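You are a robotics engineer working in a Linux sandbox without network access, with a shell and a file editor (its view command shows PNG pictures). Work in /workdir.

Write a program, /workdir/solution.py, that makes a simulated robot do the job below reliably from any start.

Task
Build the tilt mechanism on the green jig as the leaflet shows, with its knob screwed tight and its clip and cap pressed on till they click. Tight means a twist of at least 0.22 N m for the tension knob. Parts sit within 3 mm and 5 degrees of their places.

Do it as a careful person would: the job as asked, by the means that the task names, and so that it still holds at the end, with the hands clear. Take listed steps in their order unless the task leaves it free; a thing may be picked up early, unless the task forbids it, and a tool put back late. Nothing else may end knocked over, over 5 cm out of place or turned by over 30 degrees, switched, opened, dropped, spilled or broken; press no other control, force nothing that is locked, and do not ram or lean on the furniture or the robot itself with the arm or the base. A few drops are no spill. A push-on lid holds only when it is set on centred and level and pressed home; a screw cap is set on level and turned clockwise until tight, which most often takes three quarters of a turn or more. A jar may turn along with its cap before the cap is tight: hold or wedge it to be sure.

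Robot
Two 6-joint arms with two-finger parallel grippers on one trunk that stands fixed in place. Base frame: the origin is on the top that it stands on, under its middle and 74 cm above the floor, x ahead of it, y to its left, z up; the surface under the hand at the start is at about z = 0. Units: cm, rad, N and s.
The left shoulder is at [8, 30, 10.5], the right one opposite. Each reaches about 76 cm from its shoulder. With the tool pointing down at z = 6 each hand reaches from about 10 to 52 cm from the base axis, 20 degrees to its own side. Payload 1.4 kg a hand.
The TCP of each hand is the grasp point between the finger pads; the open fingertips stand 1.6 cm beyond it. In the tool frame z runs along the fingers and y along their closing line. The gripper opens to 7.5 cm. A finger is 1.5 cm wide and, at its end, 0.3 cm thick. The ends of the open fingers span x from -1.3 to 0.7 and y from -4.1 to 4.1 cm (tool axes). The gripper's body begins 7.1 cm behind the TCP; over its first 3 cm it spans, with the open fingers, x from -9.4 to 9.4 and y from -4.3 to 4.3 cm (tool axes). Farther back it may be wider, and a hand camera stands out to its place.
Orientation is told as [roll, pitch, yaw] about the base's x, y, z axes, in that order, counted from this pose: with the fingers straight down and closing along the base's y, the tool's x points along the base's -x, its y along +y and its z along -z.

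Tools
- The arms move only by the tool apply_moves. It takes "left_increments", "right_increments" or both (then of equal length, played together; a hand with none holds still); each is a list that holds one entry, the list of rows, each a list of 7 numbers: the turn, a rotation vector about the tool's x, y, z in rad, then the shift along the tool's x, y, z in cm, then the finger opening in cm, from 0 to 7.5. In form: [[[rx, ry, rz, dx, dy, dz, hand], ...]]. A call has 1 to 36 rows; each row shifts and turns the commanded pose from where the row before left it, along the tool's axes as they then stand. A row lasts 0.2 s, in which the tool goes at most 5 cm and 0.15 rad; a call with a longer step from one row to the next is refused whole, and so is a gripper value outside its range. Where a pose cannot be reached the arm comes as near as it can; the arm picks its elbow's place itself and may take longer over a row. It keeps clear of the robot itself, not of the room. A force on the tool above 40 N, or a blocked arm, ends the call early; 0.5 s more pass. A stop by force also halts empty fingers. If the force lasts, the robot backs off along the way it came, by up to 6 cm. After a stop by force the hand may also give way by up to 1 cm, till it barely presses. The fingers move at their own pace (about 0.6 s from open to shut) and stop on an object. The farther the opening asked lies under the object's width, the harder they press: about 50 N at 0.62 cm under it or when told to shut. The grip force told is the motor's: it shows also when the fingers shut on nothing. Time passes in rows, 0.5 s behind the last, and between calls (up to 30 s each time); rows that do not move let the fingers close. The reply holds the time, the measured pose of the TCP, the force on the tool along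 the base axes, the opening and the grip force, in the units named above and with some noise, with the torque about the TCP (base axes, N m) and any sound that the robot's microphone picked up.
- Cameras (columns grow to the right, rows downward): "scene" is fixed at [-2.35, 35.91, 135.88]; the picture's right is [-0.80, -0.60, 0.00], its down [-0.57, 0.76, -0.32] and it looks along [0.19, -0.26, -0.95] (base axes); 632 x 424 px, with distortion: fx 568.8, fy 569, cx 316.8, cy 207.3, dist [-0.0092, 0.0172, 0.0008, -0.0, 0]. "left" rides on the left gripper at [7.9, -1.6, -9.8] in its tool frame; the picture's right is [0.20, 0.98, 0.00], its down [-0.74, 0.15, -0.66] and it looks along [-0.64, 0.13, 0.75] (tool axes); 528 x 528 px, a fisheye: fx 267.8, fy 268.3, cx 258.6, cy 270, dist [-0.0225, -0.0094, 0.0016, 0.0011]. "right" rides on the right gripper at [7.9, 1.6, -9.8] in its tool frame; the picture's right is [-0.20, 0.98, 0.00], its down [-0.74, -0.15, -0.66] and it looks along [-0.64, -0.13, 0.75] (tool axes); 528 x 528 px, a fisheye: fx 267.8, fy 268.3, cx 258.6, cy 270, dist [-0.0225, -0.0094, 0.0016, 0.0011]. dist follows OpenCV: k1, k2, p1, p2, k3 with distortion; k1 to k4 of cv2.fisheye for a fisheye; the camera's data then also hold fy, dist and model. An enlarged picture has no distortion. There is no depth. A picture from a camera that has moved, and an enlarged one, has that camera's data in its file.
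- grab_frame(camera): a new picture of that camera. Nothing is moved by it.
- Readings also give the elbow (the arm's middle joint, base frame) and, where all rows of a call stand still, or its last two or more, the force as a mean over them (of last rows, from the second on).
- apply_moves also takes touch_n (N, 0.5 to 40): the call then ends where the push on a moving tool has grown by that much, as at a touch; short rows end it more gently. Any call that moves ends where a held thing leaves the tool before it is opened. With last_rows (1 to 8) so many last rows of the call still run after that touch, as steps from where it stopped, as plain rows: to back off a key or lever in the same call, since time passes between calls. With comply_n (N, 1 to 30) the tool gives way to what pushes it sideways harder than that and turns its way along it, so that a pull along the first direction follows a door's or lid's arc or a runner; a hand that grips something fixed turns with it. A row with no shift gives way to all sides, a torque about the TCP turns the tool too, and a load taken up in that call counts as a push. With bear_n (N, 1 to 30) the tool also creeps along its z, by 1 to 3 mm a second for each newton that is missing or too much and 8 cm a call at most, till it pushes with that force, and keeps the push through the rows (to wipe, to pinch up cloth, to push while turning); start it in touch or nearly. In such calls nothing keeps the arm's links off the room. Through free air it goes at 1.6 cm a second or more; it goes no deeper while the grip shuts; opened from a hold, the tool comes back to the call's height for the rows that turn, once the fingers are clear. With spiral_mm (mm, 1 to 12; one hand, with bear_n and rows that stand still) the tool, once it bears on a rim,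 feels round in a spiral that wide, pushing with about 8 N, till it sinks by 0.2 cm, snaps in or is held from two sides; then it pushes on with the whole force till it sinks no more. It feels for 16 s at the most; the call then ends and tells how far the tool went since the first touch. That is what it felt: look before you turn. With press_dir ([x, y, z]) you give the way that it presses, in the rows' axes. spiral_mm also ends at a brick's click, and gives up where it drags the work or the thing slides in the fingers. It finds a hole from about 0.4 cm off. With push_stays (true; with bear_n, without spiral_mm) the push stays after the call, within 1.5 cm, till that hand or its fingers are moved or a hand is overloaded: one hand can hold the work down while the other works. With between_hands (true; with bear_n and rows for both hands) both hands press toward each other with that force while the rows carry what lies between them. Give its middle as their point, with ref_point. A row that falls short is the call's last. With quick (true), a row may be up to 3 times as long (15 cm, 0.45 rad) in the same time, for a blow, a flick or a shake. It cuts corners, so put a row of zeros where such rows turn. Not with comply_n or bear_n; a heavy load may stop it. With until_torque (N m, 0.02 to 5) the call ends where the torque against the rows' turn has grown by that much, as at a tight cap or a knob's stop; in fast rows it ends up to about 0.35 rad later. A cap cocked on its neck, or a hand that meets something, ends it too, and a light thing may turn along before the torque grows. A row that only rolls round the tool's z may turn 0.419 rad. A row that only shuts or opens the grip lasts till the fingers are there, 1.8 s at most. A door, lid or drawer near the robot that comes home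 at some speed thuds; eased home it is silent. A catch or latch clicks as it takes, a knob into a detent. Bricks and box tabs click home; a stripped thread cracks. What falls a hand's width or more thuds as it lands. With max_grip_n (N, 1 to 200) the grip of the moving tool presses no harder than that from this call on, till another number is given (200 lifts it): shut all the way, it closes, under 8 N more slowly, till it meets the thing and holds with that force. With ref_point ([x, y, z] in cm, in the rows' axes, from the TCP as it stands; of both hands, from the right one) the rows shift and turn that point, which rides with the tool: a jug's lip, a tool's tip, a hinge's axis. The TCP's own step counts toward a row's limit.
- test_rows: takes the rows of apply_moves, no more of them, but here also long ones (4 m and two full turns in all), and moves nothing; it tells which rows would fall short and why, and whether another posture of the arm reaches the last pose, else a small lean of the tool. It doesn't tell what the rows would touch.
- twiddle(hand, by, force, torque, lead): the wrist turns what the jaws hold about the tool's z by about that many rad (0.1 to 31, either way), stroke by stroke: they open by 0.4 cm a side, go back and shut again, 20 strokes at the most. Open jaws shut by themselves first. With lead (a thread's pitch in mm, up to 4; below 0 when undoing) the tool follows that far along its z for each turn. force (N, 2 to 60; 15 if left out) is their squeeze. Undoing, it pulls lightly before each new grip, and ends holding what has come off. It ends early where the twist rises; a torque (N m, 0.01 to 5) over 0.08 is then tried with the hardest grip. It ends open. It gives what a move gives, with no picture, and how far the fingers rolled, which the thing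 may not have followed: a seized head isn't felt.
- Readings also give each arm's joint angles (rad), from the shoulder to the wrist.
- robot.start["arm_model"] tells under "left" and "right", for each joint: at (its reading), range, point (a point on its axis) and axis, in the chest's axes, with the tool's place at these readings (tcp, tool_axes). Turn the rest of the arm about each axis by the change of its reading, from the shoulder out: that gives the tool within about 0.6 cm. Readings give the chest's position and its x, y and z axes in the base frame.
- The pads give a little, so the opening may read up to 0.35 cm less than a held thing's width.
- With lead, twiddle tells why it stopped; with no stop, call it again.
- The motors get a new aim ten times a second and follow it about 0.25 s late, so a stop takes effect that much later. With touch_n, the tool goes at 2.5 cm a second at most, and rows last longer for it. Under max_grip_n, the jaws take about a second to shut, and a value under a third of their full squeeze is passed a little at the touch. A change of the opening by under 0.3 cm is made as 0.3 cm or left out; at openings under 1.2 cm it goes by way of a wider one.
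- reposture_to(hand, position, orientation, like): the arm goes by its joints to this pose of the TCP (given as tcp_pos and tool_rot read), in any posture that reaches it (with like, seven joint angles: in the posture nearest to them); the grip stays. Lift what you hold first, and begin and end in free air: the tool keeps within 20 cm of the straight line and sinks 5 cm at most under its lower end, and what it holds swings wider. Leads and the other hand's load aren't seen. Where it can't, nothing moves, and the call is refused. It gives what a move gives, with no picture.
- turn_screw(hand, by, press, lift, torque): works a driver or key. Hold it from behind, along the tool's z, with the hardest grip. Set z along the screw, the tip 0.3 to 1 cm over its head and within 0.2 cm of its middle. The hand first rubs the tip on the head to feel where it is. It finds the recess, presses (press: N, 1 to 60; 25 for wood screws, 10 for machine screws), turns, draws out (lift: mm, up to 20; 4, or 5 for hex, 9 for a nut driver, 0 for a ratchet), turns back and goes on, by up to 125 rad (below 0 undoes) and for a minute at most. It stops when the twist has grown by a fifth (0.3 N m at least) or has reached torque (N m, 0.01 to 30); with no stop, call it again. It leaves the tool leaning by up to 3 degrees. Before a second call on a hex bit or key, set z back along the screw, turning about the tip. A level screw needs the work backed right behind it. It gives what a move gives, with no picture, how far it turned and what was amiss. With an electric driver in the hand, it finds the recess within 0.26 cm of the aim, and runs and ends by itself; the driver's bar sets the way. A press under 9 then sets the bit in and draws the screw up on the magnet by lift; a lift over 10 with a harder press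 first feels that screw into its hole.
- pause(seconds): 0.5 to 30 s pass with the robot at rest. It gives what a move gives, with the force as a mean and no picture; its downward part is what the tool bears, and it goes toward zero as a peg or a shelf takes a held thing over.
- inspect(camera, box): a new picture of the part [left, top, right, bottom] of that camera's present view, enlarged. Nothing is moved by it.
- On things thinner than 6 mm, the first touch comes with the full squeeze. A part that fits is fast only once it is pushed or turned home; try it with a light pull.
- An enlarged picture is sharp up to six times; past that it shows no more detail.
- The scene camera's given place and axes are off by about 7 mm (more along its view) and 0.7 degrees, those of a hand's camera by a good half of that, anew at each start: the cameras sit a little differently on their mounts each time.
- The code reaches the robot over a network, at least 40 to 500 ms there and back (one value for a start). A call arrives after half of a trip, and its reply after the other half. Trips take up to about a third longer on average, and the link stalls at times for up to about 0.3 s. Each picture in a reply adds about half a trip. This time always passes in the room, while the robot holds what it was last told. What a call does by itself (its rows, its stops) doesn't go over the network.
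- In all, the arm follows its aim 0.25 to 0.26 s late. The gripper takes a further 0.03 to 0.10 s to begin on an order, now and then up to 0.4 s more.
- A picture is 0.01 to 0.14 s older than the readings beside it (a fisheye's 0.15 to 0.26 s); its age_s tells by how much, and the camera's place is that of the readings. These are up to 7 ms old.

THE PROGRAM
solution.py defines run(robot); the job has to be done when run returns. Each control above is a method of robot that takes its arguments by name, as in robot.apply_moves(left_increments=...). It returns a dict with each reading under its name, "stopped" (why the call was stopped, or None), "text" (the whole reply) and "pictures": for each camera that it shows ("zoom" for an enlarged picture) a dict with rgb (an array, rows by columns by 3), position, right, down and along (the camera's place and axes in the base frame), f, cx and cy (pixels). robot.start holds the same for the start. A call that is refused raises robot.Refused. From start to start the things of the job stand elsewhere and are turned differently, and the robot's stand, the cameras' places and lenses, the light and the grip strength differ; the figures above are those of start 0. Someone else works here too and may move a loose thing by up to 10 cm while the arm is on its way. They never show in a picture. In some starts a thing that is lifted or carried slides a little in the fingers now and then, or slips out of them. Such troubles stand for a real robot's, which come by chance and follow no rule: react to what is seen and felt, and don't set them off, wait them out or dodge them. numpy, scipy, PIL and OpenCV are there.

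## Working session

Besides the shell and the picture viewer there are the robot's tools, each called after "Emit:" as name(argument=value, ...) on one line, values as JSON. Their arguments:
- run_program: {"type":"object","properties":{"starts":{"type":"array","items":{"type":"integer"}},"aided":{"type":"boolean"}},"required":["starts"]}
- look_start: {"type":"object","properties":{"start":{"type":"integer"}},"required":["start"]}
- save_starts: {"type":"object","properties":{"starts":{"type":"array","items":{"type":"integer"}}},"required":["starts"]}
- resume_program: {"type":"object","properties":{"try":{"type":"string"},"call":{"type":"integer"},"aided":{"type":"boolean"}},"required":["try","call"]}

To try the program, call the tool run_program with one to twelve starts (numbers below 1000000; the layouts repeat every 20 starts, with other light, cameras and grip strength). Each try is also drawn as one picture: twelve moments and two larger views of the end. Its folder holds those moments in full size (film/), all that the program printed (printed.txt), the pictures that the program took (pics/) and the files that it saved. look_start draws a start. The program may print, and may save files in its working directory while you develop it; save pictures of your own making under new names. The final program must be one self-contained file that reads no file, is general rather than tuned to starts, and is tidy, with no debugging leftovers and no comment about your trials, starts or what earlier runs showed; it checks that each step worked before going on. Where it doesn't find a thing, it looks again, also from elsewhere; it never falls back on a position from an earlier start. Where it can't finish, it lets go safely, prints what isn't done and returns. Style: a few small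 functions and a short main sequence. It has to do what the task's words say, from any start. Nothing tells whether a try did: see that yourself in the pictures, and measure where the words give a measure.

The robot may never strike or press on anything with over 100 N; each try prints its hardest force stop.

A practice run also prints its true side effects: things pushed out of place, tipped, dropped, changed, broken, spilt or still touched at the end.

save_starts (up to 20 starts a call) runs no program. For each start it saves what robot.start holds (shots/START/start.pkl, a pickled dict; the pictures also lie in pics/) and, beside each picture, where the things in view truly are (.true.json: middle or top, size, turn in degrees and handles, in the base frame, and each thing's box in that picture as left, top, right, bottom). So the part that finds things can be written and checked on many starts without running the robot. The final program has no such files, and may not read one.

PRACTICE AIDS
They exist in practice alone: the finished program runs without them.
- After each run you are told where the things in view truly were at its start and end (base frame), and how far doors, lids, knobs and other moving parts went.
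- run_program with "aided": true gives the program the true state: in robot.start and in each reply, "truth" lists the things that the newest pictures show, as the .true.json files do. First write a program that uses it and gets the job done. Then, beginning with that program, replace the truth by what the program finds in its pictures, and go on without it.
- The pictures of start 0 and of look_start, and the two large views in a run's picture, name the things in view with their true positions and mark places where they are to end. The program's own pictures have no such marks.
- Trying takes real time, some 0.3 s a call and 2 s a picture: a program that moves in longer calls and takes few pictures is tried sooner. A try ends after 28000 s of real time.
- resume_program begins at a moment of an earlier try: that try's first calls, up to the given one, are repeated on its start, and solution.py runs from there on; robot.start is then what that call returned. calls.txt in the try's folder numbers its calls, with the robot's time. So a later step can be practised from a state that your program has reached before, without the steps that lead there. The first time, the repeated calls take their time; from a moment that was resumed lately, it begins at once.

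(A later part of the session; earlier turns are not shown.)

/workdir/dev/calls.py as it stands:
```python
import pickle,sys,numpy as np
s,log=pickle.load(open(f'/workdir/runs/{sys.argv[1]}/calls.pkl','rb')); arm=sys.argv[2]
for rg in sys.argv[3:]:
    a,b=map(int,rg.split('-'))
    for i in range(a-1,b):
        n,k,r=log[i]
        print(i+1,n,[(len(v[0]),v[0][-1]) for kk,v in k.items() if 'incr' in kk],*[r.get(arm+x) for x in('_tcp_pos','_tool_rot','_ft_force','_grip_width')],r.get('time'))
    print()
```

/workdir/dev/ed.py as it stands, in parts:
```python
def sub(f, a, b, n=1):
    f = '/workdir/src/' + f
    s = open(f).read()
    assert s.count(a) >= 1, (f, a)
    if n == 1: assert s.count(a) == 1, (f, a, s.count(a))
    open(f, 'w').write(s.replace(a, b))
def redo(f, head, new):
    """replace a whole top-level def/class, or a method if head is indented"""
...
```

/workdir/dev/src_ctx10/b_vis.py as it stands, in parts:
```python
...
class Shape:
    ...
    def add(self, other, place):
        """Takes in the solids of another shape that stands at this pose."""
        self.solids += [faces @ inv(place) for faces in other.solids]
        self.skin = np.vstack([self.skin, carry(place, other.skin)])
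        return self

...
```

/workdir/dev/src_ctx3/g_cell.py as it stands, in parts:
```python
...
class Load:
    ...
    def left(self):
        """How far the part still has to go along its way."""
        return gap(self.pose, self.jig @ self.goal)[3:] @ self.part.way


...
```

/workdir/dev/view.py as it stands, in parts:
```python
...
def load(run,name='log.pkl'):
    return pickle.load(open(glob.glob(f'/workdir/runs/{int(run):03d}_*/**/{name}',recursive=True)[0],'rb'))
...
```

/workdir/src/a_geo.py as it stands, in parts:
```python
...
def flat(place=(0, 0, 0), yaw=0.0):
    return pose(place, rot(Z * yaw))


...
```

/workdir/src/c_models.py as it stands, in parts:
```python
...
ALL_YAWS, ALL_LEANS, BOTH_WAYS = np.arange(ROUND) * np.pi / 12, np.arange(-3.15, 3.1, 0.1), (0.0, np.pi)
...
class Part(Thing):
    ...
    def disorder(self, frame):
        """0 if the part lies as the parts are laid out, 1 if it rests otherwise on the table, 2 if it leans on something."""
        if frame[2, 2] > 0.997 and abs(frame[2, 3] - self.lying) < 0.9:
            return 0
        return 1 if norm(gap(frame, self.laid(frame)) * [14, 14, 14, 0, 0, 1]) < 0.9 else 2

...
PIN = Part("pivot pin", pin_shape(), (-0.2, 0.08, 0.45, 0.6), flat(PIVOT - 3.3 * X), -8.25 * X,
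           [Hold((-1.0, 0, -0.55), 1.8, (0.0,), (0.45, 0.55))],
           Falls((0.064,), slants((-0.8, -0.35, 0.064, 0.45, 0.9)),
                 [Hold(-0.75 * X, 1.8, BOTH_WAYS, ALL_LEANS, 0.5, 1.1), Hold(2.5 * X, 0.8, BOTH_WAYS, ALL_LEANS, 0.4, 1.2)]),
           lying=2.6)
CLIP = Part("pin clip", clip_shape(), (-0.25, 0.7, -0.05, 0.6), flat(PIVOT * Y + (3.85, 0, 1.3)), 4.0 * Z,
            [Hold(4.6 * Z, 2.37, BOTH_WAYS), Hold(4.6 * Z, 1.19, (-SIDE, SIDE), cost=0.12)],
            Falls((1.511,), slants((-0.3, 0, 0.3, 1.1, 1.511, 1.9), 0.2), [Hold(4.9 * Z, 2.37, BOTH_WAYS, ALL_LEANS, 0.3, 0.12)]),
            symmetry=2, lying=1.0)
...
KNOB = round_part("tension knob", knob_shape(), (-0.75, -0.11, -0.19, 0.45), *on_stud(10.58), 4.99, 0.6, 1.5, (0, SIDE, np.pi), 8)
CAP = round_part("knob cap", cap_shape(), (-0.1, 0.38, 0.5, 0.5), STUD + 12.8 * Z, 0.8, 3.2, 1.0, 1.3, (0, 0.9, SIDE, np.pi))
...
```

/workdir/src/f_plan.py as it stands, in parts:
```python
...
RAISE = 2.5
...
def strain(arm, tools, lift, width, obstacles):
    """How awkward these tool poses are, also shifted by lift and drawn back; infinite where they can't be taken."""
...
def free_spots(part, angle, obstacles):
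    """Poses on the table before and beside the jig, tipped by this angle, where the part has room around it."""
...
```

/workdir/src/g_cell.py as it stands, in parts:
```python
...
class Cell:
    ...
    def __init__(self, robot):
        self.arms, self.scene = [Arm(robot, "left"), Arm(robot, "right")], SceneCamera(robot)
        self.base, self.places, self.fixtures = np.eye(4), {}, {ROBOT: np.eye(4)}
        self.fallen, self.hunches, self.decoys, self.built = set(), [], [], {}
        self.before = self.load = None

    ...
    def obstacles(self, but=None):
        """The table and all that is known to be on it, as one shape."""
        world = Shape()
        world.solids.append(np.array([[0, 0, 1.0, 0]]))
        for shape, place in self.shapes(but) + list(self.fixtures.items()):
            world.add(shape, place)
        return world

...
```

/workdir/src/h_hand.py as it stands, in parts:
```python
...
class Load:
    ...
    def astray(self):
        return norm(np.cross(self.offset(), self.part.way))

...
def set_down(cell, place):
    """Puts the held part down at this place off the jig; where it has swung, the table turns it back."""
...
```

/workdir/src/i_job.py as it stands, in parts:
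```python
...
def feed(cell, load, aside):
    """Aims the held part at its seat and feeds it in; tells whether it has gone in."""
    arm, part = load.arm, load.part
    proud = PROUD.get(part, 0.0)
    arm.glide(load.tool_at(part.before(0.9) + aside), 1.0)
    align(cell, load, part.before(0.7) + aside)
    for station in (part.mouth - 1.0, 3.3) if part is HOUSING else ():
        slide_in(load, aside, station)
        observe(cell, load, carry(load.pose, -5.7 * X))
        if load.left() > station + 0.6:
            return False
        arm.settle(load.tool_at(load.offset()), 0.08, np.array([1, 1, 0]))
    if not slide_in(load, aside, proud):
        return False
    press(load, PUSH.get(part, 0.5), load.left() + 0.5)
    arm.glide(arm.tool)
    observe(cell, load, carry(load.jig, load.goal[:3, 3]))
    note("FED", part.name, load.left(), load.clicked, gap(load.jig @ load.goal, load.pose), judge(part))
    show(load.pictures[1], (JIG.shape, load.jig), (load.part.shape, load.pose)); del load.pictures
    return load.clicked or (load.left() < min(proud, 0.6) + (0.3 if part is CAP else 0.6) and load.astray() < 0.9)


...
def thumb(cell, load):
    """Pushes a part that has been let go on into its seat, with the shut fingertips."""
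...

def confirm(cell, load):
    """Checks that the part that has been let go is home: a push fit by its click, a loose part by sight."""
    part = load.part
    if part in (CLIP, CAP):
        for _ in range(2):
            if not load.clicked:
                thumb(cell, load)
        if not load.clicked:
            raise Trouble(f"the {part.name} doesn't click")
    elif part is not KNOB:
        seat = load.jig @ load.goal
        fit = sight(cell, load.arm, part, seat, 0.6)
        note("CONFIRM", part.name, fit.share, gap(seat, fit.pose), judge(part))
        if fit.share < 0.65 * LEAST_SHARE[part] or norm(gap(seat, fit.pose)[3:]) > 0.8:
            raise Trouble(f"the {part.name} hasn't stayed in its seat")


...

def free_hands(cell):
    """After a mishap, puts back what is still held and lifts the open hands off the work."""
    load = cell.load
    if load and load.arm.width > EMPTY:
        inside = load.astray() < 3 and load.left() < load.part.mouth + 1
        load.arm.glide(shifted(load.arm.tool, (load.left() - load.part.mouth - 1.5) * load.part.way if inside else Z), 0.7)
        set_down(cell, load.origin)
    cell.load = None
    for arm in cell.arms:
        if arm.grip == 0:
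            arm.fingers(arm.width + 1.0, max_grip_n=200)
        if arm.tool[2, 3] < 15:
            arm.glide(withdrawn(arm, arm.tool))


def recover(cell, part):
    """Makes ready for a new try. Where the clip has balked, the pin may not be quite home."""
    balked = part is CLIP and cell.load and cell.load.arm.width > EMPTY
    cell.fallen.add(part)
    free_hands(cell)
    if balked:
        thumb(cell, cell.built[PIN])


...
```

```bash
cd /workdir/runs; for d in 03[0-4]_start*; do p=$(grep 'CONFIRM pivot' $d/notes.txt | tail -1 | sed 's/.*TRUE//' | cut -c1-20); n=$(grep -c 'PECK pin clip' $d/notes.txt); f=$(grep 'FED pin clip' $d/notes.txt | tail -1 | cut -c1-130); t=$(grep -c 'THUMB pin clip' $d/notes.txt); [ -n "$p" ] && echo $d $p pecks $n thumbs $t $f; done
```

```text
030_start160 [0.00 -0.40 3.90] y pecks 1 thumbs 0 485 FED pin clip -0.03 True [0.03 3.30 0.67 -0.25 -0.04 -0.03] TRUE [3.80 -0.50 4.10] yaw -88.0 tilt 2
030_start161 [0.10 -0.50 3.90] y pecks 1 thumbs 0 427 FED pin clip 0.06 True [0.15 -0.18 -0.53 0.05 0.01 0.06] TRUE [3.80 -0.50 4.10] yaw -91.0 tilt 1
030_start162 [-0.10 -0.60 3.90] pecks 1 thumbs 0 479 FED pin clip 0.02 True [-0.35 0.03 -0.50 0.01 -0.00 0.02] TRUE [3.80 -0.50 4.10] yaw -90.0 tilt 1
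030_start172 [-0.10 -0.50 3.90] pecks 3 thumbs 0 500 FED pin clip -0.07 True [-0.55 -0.32 0.43 0.04 -0.30 -0.07] TRUE [3.90 -0.50 4.10] yaw -90.0 tilt 1
030_start173 [-0.20 -0.50 3.90] pecks 2 thumbs 0 552 FED pin clip 0.07 True [0.05 -1.83 0.87 0.11 -0.02 0.07] TRUE [3.80 -0.50 4.10] yaw -89.0 tilt 2
030_start174 [0.00 -0.50 3.90] y pecks 1 thumbs 0 393 FED pin clip 0.07 True [0.06 -1.76 0.26 0.10 -0.00 0.07] TRUE [3.80 -0.50 4.10] yaw -90.0 tilt 1
030_start175 [0.00 -0.50 3.90] y pecks 2 thumbs 0 496 FED pin clip -0.01 True [0.37 -0.82 0.15 0.07 -0.01 -0.01] TRUE [3.80 -0.50 4.10] yaw -88.0 tilt 1
030_start177 [0.00 -0.50 3.90] y pecks 1 thumbs 0 410 FED pin clip 0.04 True [0.82 -1.87 0.12 0.15 0.02 0.04] TRUE [3.80 -0.50 4.10] yaw -88.0 tilt 2
031_start163 [0.10 -0.50 3.90] y pecks 1 thumbs 0 517 FED pin clip 0.12 True [-0.10 -0.06 -0.19 -0.03 -0.01 0.12] TRUE [3.90 -0.50 4.10] yaw -88.0 tilt 0
031_start164 [0.00 -0.50 3.90] y pecks 4 thumbs 0 473 FED pin clip -0.07 True [-0.13 0.27 0.74 0.15 -0.02 -0.07] TRUE [3.90 -0.50 4.10] yaw -87.0 tilt 1
031_start165 [-0.10 -0.60 3.90] pecks 2 thumbs 0 614 FED pin clip 0.08 True [-0.24 -0.70 0.04 0.10 0.00 0.08] TRUE [3.90 -0.50 4.10] yaw -93.0 tilt 0
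031_start166 [-0.10 -0.50 3.90] pecks 2 thumbs 0 515 FED pin clip 0.10 True [-0.15 -0.97 0.52 -0.00 0.03 0.10] TRUE [3.80 -0.50 4.10] yaw -89.0 tilt 0
031_start167 [0.00 -0.50 3.90] y pecks 1 thumbs 0 420 FED pin clip -0.01 True [-0.56 -0.75 1.24 0.12 -0.04 -0.01] TRUE [3.90 -0.50 4.10] yaw -89.0 tilt 0
031_start168 [-0.10 -0.50 3.90] pecks 1 thumbs 0 432 FED pin clip 0.11 True [-0.12 -0.46 -0.42 0.05 0.02 0.11] TRUE [3.80 -0.50 4.10] yaw -92.0 tilt 0
031_start169 [0.00 -0.50 3.90] y pecks 1 thumbs 0 435 FED pin clip -0.07 True [-0.45 -1.21 -0.08 0.21 -0.04 -0.07] TRUE [3.80 -0.50 4.10] yaw -90.0 tilt 1
031_start170 [-0.10 -0.50 3.90] pecks 2 thumbs 0 789 FED pin clip 0.08 True [0.31 -1.45 0.16 0.03 0.00 0.08] TRUE [3.80 -0.60 4.10] yaw -89.0 tilt 1
031_start171 [0.00 -0.50 3.90] y pecks 1 thumbs 0 421 FED pin clip 0.02 True [-2.04 -0.41 0.79 0.00 -0.20 0.03] TRUE [3.80 -0.40 4.10] yaw -89.0 tilt 2
031_start176 [-0.10 -0.50 3.90] pecks 2 thumbs 0 549 FED pin clip 0.17 True [-0.57 -1.38 0.09 0.13 0.00 0.17] TRUE [3.90 -0.50 4.10] yaw -91.0 tilt 1
031_start178 [-0.10 -0.50 3.90] pecks 1 thumbs 0 498 FED pin clip -0.09 True [0.42 -0.72 1.00 0.17 -0.02 -0.09] TRUE [3.80 -0.50 4.10] yaw -89.0 tilt 2
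031_start179 [0.10 -0.50 3.90] y pecks 1 thumbs 0 433 FED pin clip 0.05 True [0.27 -0.82 1.41 0.13 0.01 0.05] TRUE [3.90 -0.50 4.10] yaw -88.0 tilt 1
032_start187 [0.00 -0.50 3.90] y pecks 1 thumbs 0 402 FED pin clip 0.01 True [0.55 3.88 0.33 -0.30 0.03 0.01] TRUE [3.80 -0.50 4.10] yaw -90.0 tilt 1
032_start190 [-0.10 -0.40 3.90] pecks 1 thumbs 0 437 FED pin clip 0.04 True [-0.41 -1.29 0.54 0.08 -0.06 0.04] TRUE [3.80 -0.50 4.10] yaw -88.0 tilt 1
032_start193 [-0.10 -0.50 3.90] pecks 2 thumbs 0 514 FED pin clip 0.07 True [-0.45 -0.68 -0.50 0.02 0.02 0.07] TRUE [3.80 -0.50 4.10] yaw -89.0 tilt 1
034_start191 [0.00 -0.50 3.90] y pecks 1 thumbs 0 481 FED pin clip 0.12 True [0.34 -0.35 -0.11 0.26 -0.01 0.12] TRUE [4.00 -0.60 4.10] yaw 89.0 tilt 2
034_start192 [-0.30 -0.50 3.90] pecks 9 thumbs 0
034_start194 [-0.40 -0.50 3.90] pecks 10 thumbs 0 829 FED pin clip -0.00 True [-0.08 1.52 0.79 -0.06 -0.06 -0.00] TRUE [3.80 -0.50 4.10] yaw -88.0 tilt 1
034_start195 [0.00 -0.50 3.90] y pecks 1 thumbs 0
034_start196 [0.10 -0.50 3.90] y pecks 2 thumbs 0 513 FED pin clip -0.02 True [-0.16 0.02 -0.49 -0.02 -0.02 -0.02] TRUE [3.80 -0.50 4.10] yaw -90.0 tilt 2
034_start197 [-0.10 -0.50 3.90] pecks 2 thumbs 0 547 FED pin clip 0.13 True [-0.64 1.56 -0.22 -0.26 -0.12 0.14] TRUE [3.80 -0.50 4.10] yaw -89.0 tilt 1
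034_start198 [-0.30 -0.50 3.90] pecks 10 thumbs 0 936 FED pin clip 0.19 True [1.05 -4.28 1.47 0.61 0.32 0.18] TRUE [4.10 -0.60 4.10] yaw -89.0 tilt 2
034_start199 [-0.20 -0.50 3.90] pecks 2 thumbs 0 630 FED pin clip -0.02 True [0.44 3.49 0.24 -0.28 0.03 -0.02] TRUE [3.80 -0.50 4.10] yaw -90.0 tilt 1
034_start200 [-0.10 -0.50 3.90] pecks 2 thumbs 0 492 FED pin clip 0.04 True [0.25 -1.69 0.84 0.19 0.02 0.04] TRUE [3.80 -0.50 4.10] yaw -89.0 tilt 1
034_start205 [-0.30 -0.50 3.90] pecks 11 thumbs 0 891 FED pin clip 0.22 False [-2.52 -9.91 3.81 1.41 -0.07 0.22] TRUE [4.10 -0.50 4.20] yaw 93.0 tilt 6
```

```bash
cd /workdir/runs; sed -n '/CHECKPOINT pin clip held/,/THUMB pivot/p' 034_start192/notes.txt | grep -v 'jig \|refit' | cut -c1-170 | tail -45;  python3 ../dev/calls.py 034_start192 left 768-826 2>&1 | cut -c1-200
```

```text
 737    push 4.21 lag -0.23 off [0.04 0.55 0.04 0.23 0.15 4.21] [8.00 -2.00 2.00] 1.10
 738    push 4.09 lag -0.16 off [-0.06 0.29 0.05 0.35 0.07 4.09] [8.50 -1.70 2.70] 1.10
 739    push 3.60 lag -0.14 off [-0.11 0.18 -0.02 0.35 -0.00 3.60] [8.20 -2.60 2.10] 1.10
 740    push 3.13 lag -0.11 off [-0.11 0.18 -0.02 0.43 -0.02 3.13] [3.30 -0.70 2.10] 1.10
 741    push 2.62 lag -0.12 off [-0.06 0.29 -0.07 0.31 0.01 2.62] [8.00 -1.90 2.80] 1.10
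 742    push 2.28 lag 0.04 off [-0.21 -0.08 -0.02 0.41 -0.03 2.28] [6.90 -2.00 5.90] 1.10
 743    push 2.17 lag 0.43 off [-0.26 -0.19 -0.03 0.37 -0.04 2.17] [4.90 -0.70 9.20] 1.10
 744    push 2.15 lag 0.41 off [-0.42 -0.40 0.01 0.38 -0.03 2.16] [4.80 -1.00 9.30] 1.10
 745    push 2.16 lag 0.42 off [-0.44 -0.20 0.26 0.40 -0.03 2.16] [3.60 -0.80 9.50] 1.10
 746    push 2.17 lag 0.43 off [-0.60 -0.36 0.10 0.39 -0.09 2.18] [-6.00 1.60 3.50] 1.10
 747    push 2.15 lag 0.41 off [-0.84 -0.11 -0.02 0.39 -0.20 2.16] [-2.00 2.00 6.50] 1.10
 748    push 2.15 lag 0.41 off [-0.55 -0.30 0.19 0.44 -0.12 2.16] [3.70 -1.20 10.00] 1.10
 749    push 2.14 lag 0.40 off [-0.42 -0.45 0.09 0.49 -0.08 2.15] [-5.00 1.50 4.30] 1.10
 750 PECK pin clip [0.00 0.00 0.00]
 754 align miss [-0.32 -0.26 -0.11 -0.14 -0.06 -0.08] est-true [-0.02 0.10 0.07] tilt 1
 754    push 4.78 lag 0.00 off [0.32 0.26 0.11 0.08 0.16 4.77] [-2.40 0.40 -1.40] 1.10
 755    push 4.58 lag 0.01 off [0.43 0.53 -0.01 -0.08 0.13 4.58] [6.00 -2.20 1.00] 1.10
 756    push 4.30 lag -0.07 off [0.27 0.21 0.25 -0.13 0.12 4.29] [-1.70 0.80 -1.50] 1.10
 757    push 4.18 lag 0.01 off [0.17 -0.00 0.23 -0.00 0.10 4.18] [3.50 -0.50 1.80] 1.10
 758    push 3.97 lag -0.00 off [0.22 0.10 0.19 -0.00 0.06 3.96] [4.20 -1.20 2.20] 1.10
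 759    push 3.40 lag -0.08 off [0.27 0.21 0.25 -0.11 0.09 3.39] [5.70 -2.20 2.30] 1.10
 760    push 2.94 lag -0.04 off [0.27 0.21 0.25 -0.10 0.07 2.93] [0.60 -0.70 0.00] 1.10
 761    push 2.56 lag 0.08 off [0.17 -0.00 0.23 0.01 0.06 2.56] [2.30 -1.50 1.50] 1.10
 762    push 2.22 lag 0.21 off [-0.05 -0.27 0.24 0.03 0.04 2.22] [4.60 -1.30 5.30] 1.10
 763    push 2.14 lag 0.47 off [-0.09 -0.53 0.30 0.01 0.03 2.14] [4.00 -1.40 9.40] 1.10
 764    push 2.13 lag 0.46 off [-0.10 -0.38 0.29 0.01 -0.00 2.13] [4.70 -1.40 9.70] 1.10
 765    push 2.12 lag 0.45 off [-0.10 -0.43 0.54 0.04 -0.01 2.12] [-0.70 -0.10 6.90] 1.10
 766    push 2.12 lag 0.45 off [-0.31 -0.75 0.40 0.04 -0.04 2.12] [-5.20 2.20 5.20] 1.10
 767    push 2.13 lag 0.46 off [-0.73 -0.40 0.17 0.03 -0.16 2.13] [3.50 0.10 8.00] 1.10
 768    push 2.13 lag 0.46 off [-0.44 -0.55 0.42 0.07 -0.12 2.13] [3.70 -0.30 8.40] 1.10
 769    push 2.11 lag 0.44 off [-0.20 -0.79 0.20 0.09 -0.09 2.11] [-6.10 2.40 5.20] 1.10
 770 TROUBLE the pin clip doesn't go into its seat
 784    press 0.00 2.50 lag -0.01 off [0.00 0.00 0.00 0.00 0.00 0.00] [-2.80 -7.10 -1.30] 0.00
 785    press 0.23 2.50 lag 0.05 off [-0.00 -0.09 0.01 0.23 -0.10 -0.02] [-2.00 -6.20 -1.60] 0.00
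 786    press 0.54 2.50 lag 0.04 off [0.03 0.05 -0.00 0.54 -0.08 0.03] [-3.40 -6.90 -1.60] 0.00
 787    press 0.75 2.50 lag 0.13 off [0.03 0.08 -0.00 0.75 -0.11 0.06] [-3.60 -7.30 -2.00] 0.00
 788    press 1.11 2.50 lag 0.07 off [0.02 0.25 0.18 1.11 -0.05 0.06] [-4.50 -7.10 -1.00] 0.00
 789    press 1.12 2.50 lag 0.38 off [-0.04 0.62 0.27 1.12 -0.12 0.07] [1.40 7.40 6.10] 0.00
 790    press 1.17 2.50 lag 0.64 off [-0.03 1.06 0.55 1.17 -0.16 0.00] [-6.20 -6.70 -0.40] 0.00
 791    press 1.20 2.50 lag 0.91 off [-0.00 1.72 0.63 1.20 -0.18 0.00] [-7.20 -7.30 1.20] 0.00
 792    press 1.25 2.50 lag 1.18 off [0.05 2.15 0.83 1.25 -0.24 0.02] [-7.70 -5.00 2.30] 0.00
 793    press 1.29 2.50 lag 1.44 off [-0.03 2.88 0.97 1.29 -0.26 0.03] [-8.40 -6.80 2.80] 0.00
 794    press 1.34 2.50 lag 1.69 off [-0.27 3.45 1.17 1.34 -0.25 0.03] [-10.70 -6.60 2.80] 0.00
 795    press 1.38 2.50 lag 1.96 off [-0.63 3.96 1.32 1.38 -0.24 0.02] [-10.60 -7.40 4.20] 0.00
 795 THUMB pivot pin False [-0.70 3.71 0.96 0.09 -0.26 -0.05] TRUE [0.20 -0.50 3.90] yaw -90.0 tilt 90
768 apply_moves [(8, [0.0, -0.0, -0.0, 0.25, -0.17, -0.12, 0.0])] [45.18, 12.65, 9.28] [-0.016, -0.442, -1.523] [3.7, -0.3, 8.4] 1.1 964.1
769 apply_moves [(8, [0.0, -0.0, -0.0, 0.16, 0.3, -0.08, 0.0])] [45.18, 12.65, 9.26] [-0.011, -0.438, -1.529] [-6.1, 2.4, 5.2] 1.1 966.3
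770 apply_moves [(6, [-0.002, 0.0, -0.001, -0.27, 0.01, -0.52, 0.0])] [45.38, 12.63, 12.39] [-0.007, -0.442, -1.531] [-2.2, 0.8, -4.0] 1.1 968.1
771 apply_moves [(2, [-0.002, -0.002, 0.001, -0.21, 0.1, -0.42, 0.0])] [45.57, 12.65, 13.44] [-0.005, -0.441, -1.529] [-6.5, 2.3, -3.9] 1.1 969.1
772 apply_moves [(18, [0.0, 0.0, -0.0, -0.0, -0.0, -0.0, 0.0])] [24.52, -7.78, 9.87] [-0.035, -0.422, -1.227] [0.4, -1.2, 1.8] 1.1 973.5
773 apply_moves [(2, [0.0, 0.0, -0.0, 0.35, 0.01, 0.77, 0.0])] [24.48, -7.79, 8.71] [-0.033, -0.427, -1.227] [-0.8, 0.8, 16.8] 1.1 974.5
774 apply_moves [(2, [0.0, 0.0, -0.0, 0.14, 0.01, 0.32, 0.0])] [24.43, -7.8, 8.52] [-0.033, -0.433, -1.227] [-2.3, 3.9, 25.3] 1.1 975.5
775 apply_moves [(1, [0.0, 0.0, 0.0, 0.0, 0.0, 0.0, 2.09])] [24.5, -7.81, 7.24] [-0.035, -0.417, -1.22] [-1.9, 3.4, -0.2] 2.09 976.5
776 apply_moves [(5, [0.002, -0.0, -0.001, -0.0, -0.01, -1.31, 2.09])] [24.04, -5.48, 13.06] [-0.035, -0.423, -1.211] [-0.7, -0.4, -2.2] 2.09 978.1
777 apply_moves [(5, [-0.001, -0.001, -0.002, -0.04, 0.03, -1.25, 2.09])] [23.45, -3.12, 18.92] [-0.033, -0.431, -1.206] [2.4, -3.9, 1.6] 2.09 979.7
778 apply_moves [(1, [-0.0, -0.0, -0.0, -0.0, 0.0, 0.0, 0.0])] [23.46, -3.11, 18.93] [-0.033, -0.431, -1.206] [0.9, -1.0, -1.3] 2.09 980.7
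779 apply_moves [(33, [0.0, -0.0, 0.0, -0.0, 0.0, -0.0, 2.09])] [9.74, 51.48, 16.92] [-0.012, -0.194, 1.478] [0.5, 1.5, 0.9] 2.09 987.9
780 apply_moves [(36, [-0.021, -0.007, -0.028, 1.69, 2.1, -0.5, 0.0])] [9.73, 51.46, 16.91] [-0.012, -0.194, 1.478] [0.8, 2.3, -0.3] 2.09 995.7
781 apply_moves [(10, [-0.0, -0.0, 0.0, 0.0, -0.0, -0.0, 0.0])] [9.73, 51.46, 16.91] [-0.012, -0.194, 1.478] [0.3, 2.1, 0.6] 2.09 998.3
782 apply_moves [(5, [0.001, -0.002, -0.0, 0.01, -0.09, 1.3, 0.0])] [9.73, 51.46, 16.91] [-0.012, -0.194, 1.478] [-0.3, 1.2, 0.5] 2.09 999.9
783 apply_moves [(1, [0.0, -0.002, -0.0, -1.07, 0.01, 0.61, 0.0])] [9.73, 51.45, 16.91] [-0.012, -0.194, 1.478] [0.3, 0.9, 0.2] 2.09 1000.7
784 apply_moves [(1, [-0.002, 0.002, -0.003, -0.03, 0.03, -0.06, 0.0])] [9.73, 51.45, 16.91] [-0.012, -0.194, 1.478] [-0.3, 1.4, 0.8] 2.09 1001.5
785 apply_moves [(2, [0.0, -0.001, -0.0, -0.14, 0.0, 0.07, 0.0])] [9.73, 51.45, 16.91] [-0.012, -0.194, 1.478] [0.2, 0.9, 0.0] 2.09 1002.5
786 apply_moves [(2, [0.0, -0.0, -0.0, -0.14, 0.0, 0.07, 0.0])] [9.73, 51.45, 16.91] [-0.012, -0.194, 1.478] [-0.2, 0.4, -0.3] 2.09 1003.5
787 apply_moves [(2, [0.0, -0.001, -0.0, -0.14, -0.0, 0.07, 0.0])] [9.73, 51.45, 16.91] [-0.012, -0.194, 1.478] [-0.9, 0.7, 0.1] 2.09 1004.5
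788 apply_moves [(2, [0.0, -0.001, -0.0, -0.14, -0.0, 0.07, 0.0])] [9.73, 51.45, 16.91] [-0.012, -0.194, 1.478] [0.8, 0.5, 0.4] 2.09 1005.5
789 apply_moves [(2, [0.0, -0.001, -0.0, -0.14, -0.0, 0.07, 0.0])] [9.73, 51.45, 16.91] [-0.012, -0.194, 1.478] [-0.2, 0.6, 0.3] 2.09 1006.6
790 apply_moves [(2, [0.0, -0.0, -0.0, -0.14, -0.0, 0.07, 0.0])] [9.73, 51.45, 16.91] [-0.012, -0.194, 1.478] [0.9, 1.0, -0.6] 2.09 1007.6
791 apply_moves [(2, [0.0, -0.0, -0.0, -0.14, -0.0, 0.07, 0.0])] [9.73, 51.45, 16.91] [-0.012, -0.194, 1.478] [0.4, 0.2, -0.6] 2.09 1008.5
792 apply_moves [(2, [0.0, -0.001, -0.0, -0.14, -0.0, 0.07, 0.0])] [9.73, 51.45, 16.91] [-0.012, -0.194, 1.478] [0.4, 0.9, 0.6] 2.09 1009.5
793 apply_moves [(2, [0.0, -0.0, -0.0, -0.14, -0.0, 0.07, 0.0])] [9.73, 51.44, 16.91] [-0.012, -0.194, 1.478] [-0.4, 1.1, 0.5] 2.09 1010.5
794 apply_moves [(2, [0.0, -0.0, -0.0, -0.12, 0.08, 0.09, 0.0])] [9.73, 51.44, 16.91] [-0.012, -0.194, 1.478] [0.6, 0.8, -0.8] 2.09 1011.6
795 apply_moves [(2, [0.0, -0.0, -0.0, -0.12, 0.08, 0.09, 0.0])] [9.73, 51.44, 16.91] [-0.012, -0.194, 1.478] [-0.4, 0.7, 0.3] 2.09 1012.6
796 apply_moves [(3, [0.003, 0.023, -0.006, 1.19, -0.19, -0.57, 0.0])] [9.72, 51.44, 16.91] [-0.012, -0.194, 1.478] [0.7, 0.9, -0.1] 2.09 1013.8
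797 apply_moves [(5, [0.002, 0.001, -0.001, 0.04, 0.02, -1.24, 0.0])] [9.73, 51.44, 16.91] [-0.012, -0.194, 1.478] [-0.1, -0.7, 0.5] 2.09 1015.4
798 test_rows [(18, [-0.0, -0.0, -0.0, -1.09, -0.04, -2.26, 2.09])] None None None None None
799 test_rows [(18, [0.0, 0.0, -0.0, -2.31, -0.1, -4.77, 2.09])] None None None None None
800 apply_moves [(1, [0.0, -0.0, -0.0, -0.0, -0.0, 0.0, 3.19])] [9.78, 51.43, 16.91] [-0.009, -0.194, 1.475] [-0.7, 1.3, 0.2] 3.19 1016.6
801 apply_moves [(36, [0.009, 0.002, 0.033, 0.26, -1.86, -0.07, 0.0])] [9.78, 51.43, 16.91] [-0.009, -0.194, 1.475] [0.3, 0.7, 0.2] 3.19 1024.4
802 apply_moves [(9, [-0.0, -0.0, 0.0, 0.0, 0.0, -0.0, 0.0])] [9.78, 51.43, 16.91] [-0.009, -0.194, 1.475] [-0.8, 0.8, -0.2] 3.19 1026.8
803 apply_moves [(35, [-0.0, 0.0, -0.0, -0.0, 0.0, 0.0, 3.19])] [23.62, -4.88, 13.18] [-0.025, -0.449, -1.222] [2.2, -3.0, 1.8] 3.19 1034.5
804 pause [] [23.64, -4.87, 13.15] [-0.023, -0.449, -1.222] [0.7, -2.6, 1.7] 3.19 1035.5
805 inspect [] None None None None None
806 test_rows [(18, [0.0, -0.0, -0.0, -1.09, -0.04, -2.25, 3.19])] None None None None None
807 test_rows [(18, [-0.0, 0.0, 0.0, -2.31, -0.11, -4.77, 3.19])] None None None None None
808 apply_moves [(1, [0.0, 0.0, -0.0, 0.0, -0.0, 0.0, 3.19])] [23.63, -4.86, 13.15] [-0.023, -0.449, -1.222] [0.6, -2.1, 1.1] 3.19 1037.1
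809 apply_moves [(4, [-0.001, 0.0, -0.0, -0.0, -0.0, 0.0, 3.19])] [22.04, -2.48, 13.09] [-0.029, -0.447, -1.15] [3.2, -4.4, 0.6] 3.19 1038.5
810 pause [] [22.04, -2.48, 13.09] [-0.029, -0.447, -1.15] [3.0, -3.4, 1.7] 3.19 1039.6
811 inspect [] None None None None None
812 apply_moves [(3, [-0.012, -0.0, -0.025, 0.14, -0.13, 1.46, 3.19])] [22.32, -3.98, 9.35] [-0.03, -0.449, -1.063] [-0.2, 0.7, 3.2] 3.19 1041.2
813 apply_moves [(1, [-0.006, -0.0, 0.001, 0.14, 0.01, 0.14, 3.19])] [22.31, -3.9, 9.1] [-0.023, -0.447, -1.061] [0.9, -0.9, 1.5] 3.19 1042.0
814 pause [] [22.3, -3.9, 9.1] [-0.023, -0.447, -1.061] [0.6, -1.2, 2.3] 3.19 1043.1
815 inspect [] None None None None None
816 apply_moves [(2, [0.013, -0.0, 0.023, -0.35, 0.04, 1.05, 3.19])] [23.09, -5.15, 7.35] [-0.016, -0.448, -1.112] [-2.4, 4.4, -0.9] 3.19 1044.4
817 apply_moves [(1, [0.001, -0.001, 0.003, 0.05, -0.04, 0.06, 3.19])] [23.07, -5.24, 7.35] [-0.014, -0.452, -1.112] [-0.6, 1.3, 1.1] 3.19 1045.2
818 apply_moves [(1, [0.002, 0.001, 0.003, 0.08, -0.01, 0.05, 3.19])] [23.07, -5.23, 7.35] [-0.014, -0.452, -1.112] [-0.6, 1.2, 2.2] 3.19 1046.0
819 apply_moves [(1, [0.002, 0.001, 0.003, 0.08, -0.01, 0.05, 3.19])] [23.06, -5.22, 7.25] [-0.019, -0.452, -1.117] [0.9, -2.5, 1.0] 3.19 1046.8
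820 pause [] [23.07, -5.2, 7.23] [-0.019, -0.452, -1.119] [-0.4, -1.0, 1.9] 3.19 1047.9
821 inspect [] None None None None None
822 apply_moves [(1, [-0.0, 0.0, 0.0, 0.0, 0.0, 0.0, 0.0])] [22.98, -5.25, 7.2] [-0.017, -0.45, -1.121] [-0.5, 1.6, 0.5] 0.0 1049.2
823 pause [] [22.98, -5.25, 7.2] [-0.017, -0.45, -1.121] [-1.2, 1.6, 0.4] 0.0 1050.3
824 apply_moves [(1, [-0.0, 0.0, 0.0, 0.0, 0.0, 0.0, 1.0])] [22.98, -5.25, 7.12] [-0.017, -0.448, -1.12] [-1.9, 2.8, -0.7] 0.99 1051.3
825 apply_moves [(5, [-0.0, 0.0, -0.001, -0.04, -0.0, -1.31, 1.0])] [21.96, -2.91, 12.93] [-0.017, -0.451, -1.12] [-1.1, 1.1, -2.5] 0.99 1052.9
826 apply_moves [(1, [0.0, -0.0, 0.0, 0.0, 0.0, 0.0, 1.0])] [21.98, -2.88, 12.98] [-0.017, -0.45, -1.119] [0.3, -0.8, -1.9] 0.99 1053.9
```

```bash
cd /workdir/src; cp -r /workdir/src /workdir/dev/src_ctx11; PYTHONPATH=/workdir/dev python3 - <<'E'
from ed import *
sub('i_job.py','''    return load.clicked or (load.left() < min(proud, 0.6) + (0.3 if part is CAP else 0.6) and load.astray() < 0.9)
''','''    deep = load.left() < min(proud, 0.6) + (0.3 if part is CAP else 0.6)
    return load.clicked or (deep and (part is CLIP or load.astray() < 0.9))
''')
sub('i_job.py','''    elif part is not KNOB:
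        seat = load.jig @ load.goal
''','''    elif part is not KNOB:
        if part is PIN:
            thumb(cell, load)
        seat = load.jig @ load.goal
''')
sub('i_job.py','''        confirm(cell, load)
        cell.built[part] = load
''','''        confirm(cell, load)
''')
redo('i_job.py','def recover(','''''')
sub('i_job.py','''                recover(cell, part)
''','''                cell.fallen.add(part)
                free_hands(cell)
''')
sub('i_job.py','''        set_down(cell, load.origin)
''','''        set_down(cell, refuge(cell, load))
''')
sub('i_job.py','''def free_hands(cell):''','''def refuge(cell, load):
    """Where to put the held part back: where it came from, but the clip on the table, as its slot in the rest is narrow."""
    if load.part is not CLIP or CLIP.disorder(load.origin):
        return load.origin
    spots = np.array([spot @ flat(yaw=yaw) for spot in free_spots(CLIP, 0, cell.obstacles()) for yaw in ALL_YAWS[::3]])
    return spots[np.argmin(strain(load.arm, spots @ load.grasp, RAISE * Z, load.hold.width + 1.0, cell.obstacles()))]


def free_hands(cell):''')
sub('g_cell.py','''        self.fallen, self.hunches, self.decoys, self.built = set(), [], [], {}''','''        self.fallen, self.hunches, self.decoys = set(), [], []''')
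E
grep -n 'built\|def persist' -B4 *.py | head -40; cat mk.sh; cat /workdir/dev/ed.py; cat /workdir/dev/t2.py | head -40
```

```text
c_models.py-173-        return block_diag(frame[:3, :3] @ self.sway @ frame[:3, :3].T, 4 * np.eye(3))
c_models.py-174-
c_models.py-175-
c_models.py-176-class Part(Thing):
c_models.py:177:    """A thing to be built in: its seat on the jig, the step at which it enters there, and the ways to hold it."""
--
i_job.py-203-        if arm.tool[2, 3] < 15:
i_job.py-204-            arm.glide(withdrawn(arm, arm.tool))
i_job.py-205-
i_job.py-206-
i_job.py:207:def persist(cell, step, part):
--
y_dev.py-80-    return d
y_dev.py-81-def checkpoint(tag, *state):
y_dev.py-82-    ids = {id(v): k for k, v in _named().items()}
y_dev.py-83-    class P(_pk.Pickler):
y_dev.py:84:        def persistent_id(s, o): return 'robot' if isinstance(o, Spy) else ids.get(id(o))
--
y_dev.py-87-def restore(robot, run, call):
y_dev.py-88-    import glob
y_dev.py-89-    d = dict(_named(), robot=robot)
y_dev.py-90-    class U(_pk.Unpickler):
y_dev.py:91:        def persistent_load(s, k): return d[k]
#!/bin/bash
cd /workdir/src; cat [a-x]_*.py y_dev.py "$@" > /workdir/solution.py; python3 -m pyflakes /workdir/solution.py 2>/dev/null; python3 -c "import sys; sys.path.insert(0,'/workdir'); import solution"
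def sub(f, a, b, n=1):
    f = '/workdir/src/' + f
    s = open(f).read()
    assert s.count(a) >= 1, (f, a)
    if n == 1: assert s.count(a) == 1, (f, a, s.count(a))
    open(f, 'w').write(s.replace(a, b))
def redo(f, head, new):
    """replace a whole top-level def/class, or a method if head is indented"""
    import re
    f = '/workdir/src/' + f
    s = open(f).read(); i = s.index(head); assert s.count(head) == 1, head
    ind = len(head) - len(head.lstrip())
    m = re.compile(r'\n\n+(?= {0,%d}\S)' % ind).search(s, i)
    j = m.start() if m else len(s.rstrip('\n'))
    open(f, 'w').write(s[:i] + new.strip('\n') + s[j:] if new.strip() else s[:i].rstrip('\n') + s[j:])
import sys,json,glob,pickle,time; sys.path.insert(0,'/workdir')
from solution import *
class Rb:
    def test_rows(s,**k): return dict(text="ok")
def fake(s):
    rb=Rb(); rb.start=pickle.load(open(f'/workdir/shots/{s}/start.pkl','rb')); rb.start['truth']=json.load(open(glob.glob(f'/workdir/shots/{s}/pics/*scene*.true.json')[0]))['things']
    cell=Cell(rb); jig,pl=true_places(rb.start); cell.take_origin(jig)
    for k,v in pl.items(): cell.remember(k,v)
    for t in rb.start['truth']:
        T=cell.base@flat([*t['centre'][:2],0],np.radians(t['yaw']+90))
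        if 'leaflet' in t['name']: cell.fixtures[LEAFLET]=T
        if 'box' in t['name']: cell.fixtures[Shape().block((-t['size'][1]/2,t['size'][1]/2),(-t['size'][0]/2,t['size'][0]/2),(0,10))]=T
    return cell
if __name__=='__main__':
  for s in map(int,sys.argv[1:]) if sys.argv[1:] else range(20):
    cell=fake(s); out=[]; t=time.time()
    for part in PARTS:
        txt=part.name.split()[1][:4]
        while part in cell.places:
            p=plan_carry(cell.arms,part,cell.places[part],cell.obstacles(part),True)
            if p is None: txt+=' XXXXX'; break
            txt+=f' {p.cost:.1f}{p.arm.name[0]}{np.arctan2(-p.grasp[0,2]*np.cos(heading(p.grasp@pose(axes=DOWN)))-p.grasp[1,2]*np.sin(heading(p.grasp@pose(axes=DOWN))),-p.grasp[2,2])*-100:.0f}'+('*' if p.hold.cost else '')
            if norm(p.goal[:3,3]-part.seat[:3,3])<.01: break
            cell.places[part]=p.goal
        out.append(txt)
        cell.places[part]=part.seat
    print(f'{s:2d}','|'.join(out),round(time.time()-t),flush=True)
```

```bash
cd /workdir/runs; for s in 195 198; do echo == $s; grep 'TROUBLE\|plan \|>>\| fallen\|hover\| grip \|PRACT\|FED\|CONFIRM\|THUMB\|NO PLAN\|HUNCH\|SITS\|CHECKPOINT' 034_start$s/notes.txt | cut -c1-190 | awk '/CHECKPOINT pin clip/{p=1} p' | head -48; done
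```

```text
== 195
 431 CHECKPOINT pin clip
 436 plan pin clip 1.07 right 2.37 2.00 0.16 0.45 [3.85 -0.47 1.30] [0.00 0.00 0.00] goal tilt 0.00 True
 442 hover [-0.14 0.04 -2.20 0.04 -0.06 -0.17]
 452 grip 2.34 55.30 [-2.90 -0.30 -0.50] [2.09 0.01 5.82]
 455 CHECKPOINT pin clip held
 456 PRACTICE DROP at row 0 of 4
 458 TROUBLE the pin clip isn't between the fingers
 464 fallen pin clip scene 0.86 130.56 2 est-true [0.34 -0.04 -0.71] tilt 98 est tilt 93.12
 464 NO PLAN pin clip [8.59 0.07 0.44] 2
 467 fallen pin clip scene 0.89 143.62 2 est-true [0.11 -0.02 -0.16] tilt 98 est tilt 101.11
 467 NO PLAN pin clip [8.37 0.01 1.38] 2
 470 fallen pin clip scene 0.87 141.72 2 est-true [0.16 -0.03 -0.22] tilt 98 est tilt 101.90
 484 fallen pin clip left 0.68 72.56 1 est-true [1.21 -0.14 -0.27] tilt 98 est tilt 89.78
 484 NO PLAN pin clip [9.35 -0.31 0.72] 1
 488 fallen pin clip scene 0.87 131.92 2 est-true [0.23 -0.02 -0.47] tilt 98 est tilt 94.35
 501 fallen pin clip left 0.65 89.13 2 est-true [1.87 -2.08 0.66] tilt 98 est tilt 66.69
 501 NO PLAN pin clip [15.06 -2.17 0.56] 2
 505 fallen pin clip scene 0.88 133.86 2 est-true [0.22 -0.02 -0.48] tilt 98 est tilt 94.10
 518 fallen pin clip left 0.62 72.01 2 est-true [1.98 -2.32 0.67] tilt 98 est tilt 65.96
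 523 fallen pin clip left 0.90 104.00 2 est-true [-0.33 0.41 -0.04] tilt 98 est tilt 96.38
 523 NO PLAN pin clip [7.89 0.43 1.27] 2
 527 fallen pin clip scene 0.87 141.63 2 est-true [0.17 -0.04 -0.24] tilt 98 est tilt 101.94
 540 fallen pin clip left 0.75 98.58 2 est-true [1.87 -1.89 0.79] tilt 98 est tilt 65.72
 545 fallen pin clip left 0.90 104.00 2 est-true [-0.25 0.21 -0.12] tilt 98 est tilt 96.32
 550 fallen pin clip left 0.77 113.34 2 est-true [0.36 0.03 -0.02] tilt 98 est tilt 97.22
 565 fallen pin clip right 0.53 80.01 1 est-true [0.04 -0.00 -0.46] tilt 98 est tilt 85.81
 565 NO PLAN pin clip [8.74 0.83 0.34] 1
 565 TROUBLE the pin clip lies where no hand gets at it
 569 fallen pin clip scene 0.88 140.14 2 est-true [0.10 -0.02 -0.13] tilt 98 est tilt 100.02
 582 fallen pin clip left 0.65 113.18 2 est-true [1.67 -0.34 0.31] tilt 98 est tilt 109.38
 582 NO PLAN pin clip [11.38 1.06 2.24] 2
 586 fallen pin clip scene 0.86 138.94 2 est-true [0.14 -0.03 -0.18] tilt 98 est tilt 100.94
 599 fallen pin clip left 0.59 58.54 1 est-true [0.64 -0.32 -0.47] tilt 98 est tilt 86.00
 599 NO PLAN pin clip [8.73 -0.68 0.33] 1
 603 fallen pin clip scene 0.88 142.66 2 est-true [0.18 -0.04 -0.25] tilt 98 est tilt 101.94
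 616 fallen pin clip left 0.62 61.12 1 est-true [0.59 -0.21 -0.42] tilt 98 est tilt 84.90
 621 fallen pin clip left 0.86 102.92 2 est-true [-0.20 0.32 -0.03] tilt 98 est tilt 96.03
 626 fallen pin clip left 0.79 113.40 2 est-true [0.35 0.05 -0.02] tilt 98 est tilt 97.37
 640 fallen pin clip right 0.56 73.47 1 est-true [-0.01 -0.07 -0.41] tilt 98 est tilt 85.11
 649 fallen pin clip right 0.60 73.64 2 est-true [-0.22 0.17 -0.08] tilt 98 est tilt 96.98
 654 fallen pin clip right 0.65 61.05 2 est-true [0.88 0.41 -0.68] tilt 98 est tilt 91.66
 654 NO PLAN pin clip [9.25 0.77 0.40] 2
 658 fallen pin clip scene 0.87 139.75 2 est-true [0.11 -0.02 -0.15] tilt 98 est tilt 100.48
 671 fallen pin clip left 0.58 57.44 1 est-true [0.68 -0.47 -0.48] tilt 98 est tilt 87.49
 676 fallen pin clip left 0.88 105.00 2 est-true [-0.20 0.32 -0.05] tilt 98 est tilt 96.37
 681 fallen pin clip left 0.74 108.19 2 est-true [0.38 0.01 -0.01] tilt 98 est tilt 97.04
 695 fallen pin clip right 0.56 81.09 1 est-true [0.07 -0.07 -0.42] tilt 98 est tilt 85.26
 704 fallen pin clip right 0.62 67.66 2 est-true [0.23 0.54 -0.52] tilt 98 est tilt 92.22
== 198
 545 CHECKPOINT pin clip
 551 plan pin clip 1.05 right 2.37 2.00 -0.40 0.35 [3.85 -0.47 1.30] [0.00 0.00 0.00] goal tilt 0.00 True
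 557 hover [-0.19 0.07 -1.04 -0.83 0.21 -0.20]
 566 grip 2.34 51.30 [-0.10 0.20 -0.30] [1.78 -0.01 5.85]
 569 CHECKPOINT pin clip held
 619 FED pin clip 0.78 False [-0.27 -6.78 -0.68 3.77 -0.05 0.73] TRUE [5.40 -0.40 5.80] yaw -90.0 tilt 41
 682 TROUBLE the pin clip has swung round in the fingers
 706 THUMB pivot pin False [0.98 4.08 -0.88 0.07 0.22 -0.02] TRUE [0.20 -0.50 3.90] yaw -90.0 tilt 90
 710 plan pin clip 1.06 right 2.37 2.00 -0.46 0.35 [3.85 -0.47 1.30] [0.00 0.00 0.00] goal tilt 0.00 True
 716 hover [-0.01 0.02 3.53 -2.15 1.20 0.03]
 718 plan pin clip 1.05 right 2.37 2.00 -0.39 0.35 [3.85 -0.47 1.30] [0.00 0.00 0.00] goal tilt 0.00 True
 722 hover [-0.23 0.11 -2.54 -0.18 0.15 -0.01]
 732 grip 0.00 36.40 [-3.20 -0.70 -0.70] [1.72 0.00 5.91]
 732 TROUBLE the pin clip isn't between the fingers
 739 fallen pin clip scene 0.87 163.32 2 est-true [0.06 -0.10 -0.62] tilt 64 est tilt 93.53
 741 plan pin clip 14.51 right 2.37 1.40 -0.39 1.65 [-19.97 10.03 0.33] [0.00 0.00 0.00] goal tilt 1.51 False
 745 fallen pin clip right 0.68 102.08 2 est-true [-0.26 -0.19 0.06] tilt 64 est tilt 65.63
 745 hover [-20.37 -21.68 -1.93 -0.09 -0.19 -0.65]
 747 plan pin clip 13.74 right 2.37 1.40 -0.43 1.55 [-23.97 6.03 0.33] [0.00 0.00 0.00] goal tilt 1.51 False
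 751 fallen pin clip right 0.66 95.71 2 est-true [-0.39 -0.04 0.21] tilt 64 est tilt 62.09
 751 hover [-2.73 -2.70 -0.35 -0.07 0.11 0.00]
 763 grip 2.46 50.30 [-1.50 -1.30 -0.90] [5.19 0.03 1.41]
 780 plan pin clip 11.78 left 2.37 2.00 0.79 0.95 [3.85 -0.47 1.30] [0.00 0.00 0.00] goal tilt 0.00 True
 786 fallen pin clip left 0.55 83.01 1 est-true [-0.43 -0.07 -0.07] tilt 86 est tilt 86.57
 786 hover [0.04 0.03 -0.28 -0.44 -0.76 -0.06]
 804 grip 2.31 50.80 [2.50 0.80 2.80] [3.74 -0.02 4.52]
 807 CHECKPOINT pin clip held
 933    >> apply_moves heard: snap
 936 FED pin clip 0.19 True [1.05 -4.28 1.47 0.61 0.32 0.18] TRUE [4.10 -0.60 4.10] yaw -89.0 tilt 2
 939 CHECKPOINT spring cup
 945 plan spring cup 1.14 right 4.20 2.00 0.27 0.25 [0.00 -6.20 5.38] [0.00 0.00 0.00] goal tilt 0.00 True
 949 hover [0.20 -0.31 -0.00 -0.05 0.14 0.12]
 959 grip 4.08 51.10 [1.00 0.30 0.50] [0.31 -0.00 1.88]
 962 CHECKPOINT spring cup held
 992 FED spring cup 0.04 False [0.11 -0.26 0.08 0.06 -0.00 0.04] TRUE [0.10 -6.20 6.00] yaw -73.0 tilt 0
 997 CONFIRM spring cup 0.96 [0.23 -0.42 -0.00 0.21 -0.06 0.15] TRUE [0.10 -6.20 6.00] yaw -73.0 tilt 0
 997 CHECKPOINT tension spring
1002 plan tension spring 3.20 right 3.40 2.00 0.53 0.65 [0.00 -6.20 5.68] [0.00 0.00 0.00] goal tilt 0.00 True
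1008 hover [-0.01 -0.03 -0.00 -1.04 -0.40 -0.47]
1024 grip 3.24 51.20 [-5.80 -0.70 -0.20] [1.15 0.00 2.57]
1027 CHECKPOINT tension spring held
1027 PRACTICE DROP at row 13 of 39
1028 TROUBLE the tension spring has slipped out of the fingers
1083 TROUBLE the tension spring is nowhere to be seen
1135 TROUBLE the tension spring is nowhere to be seen
```

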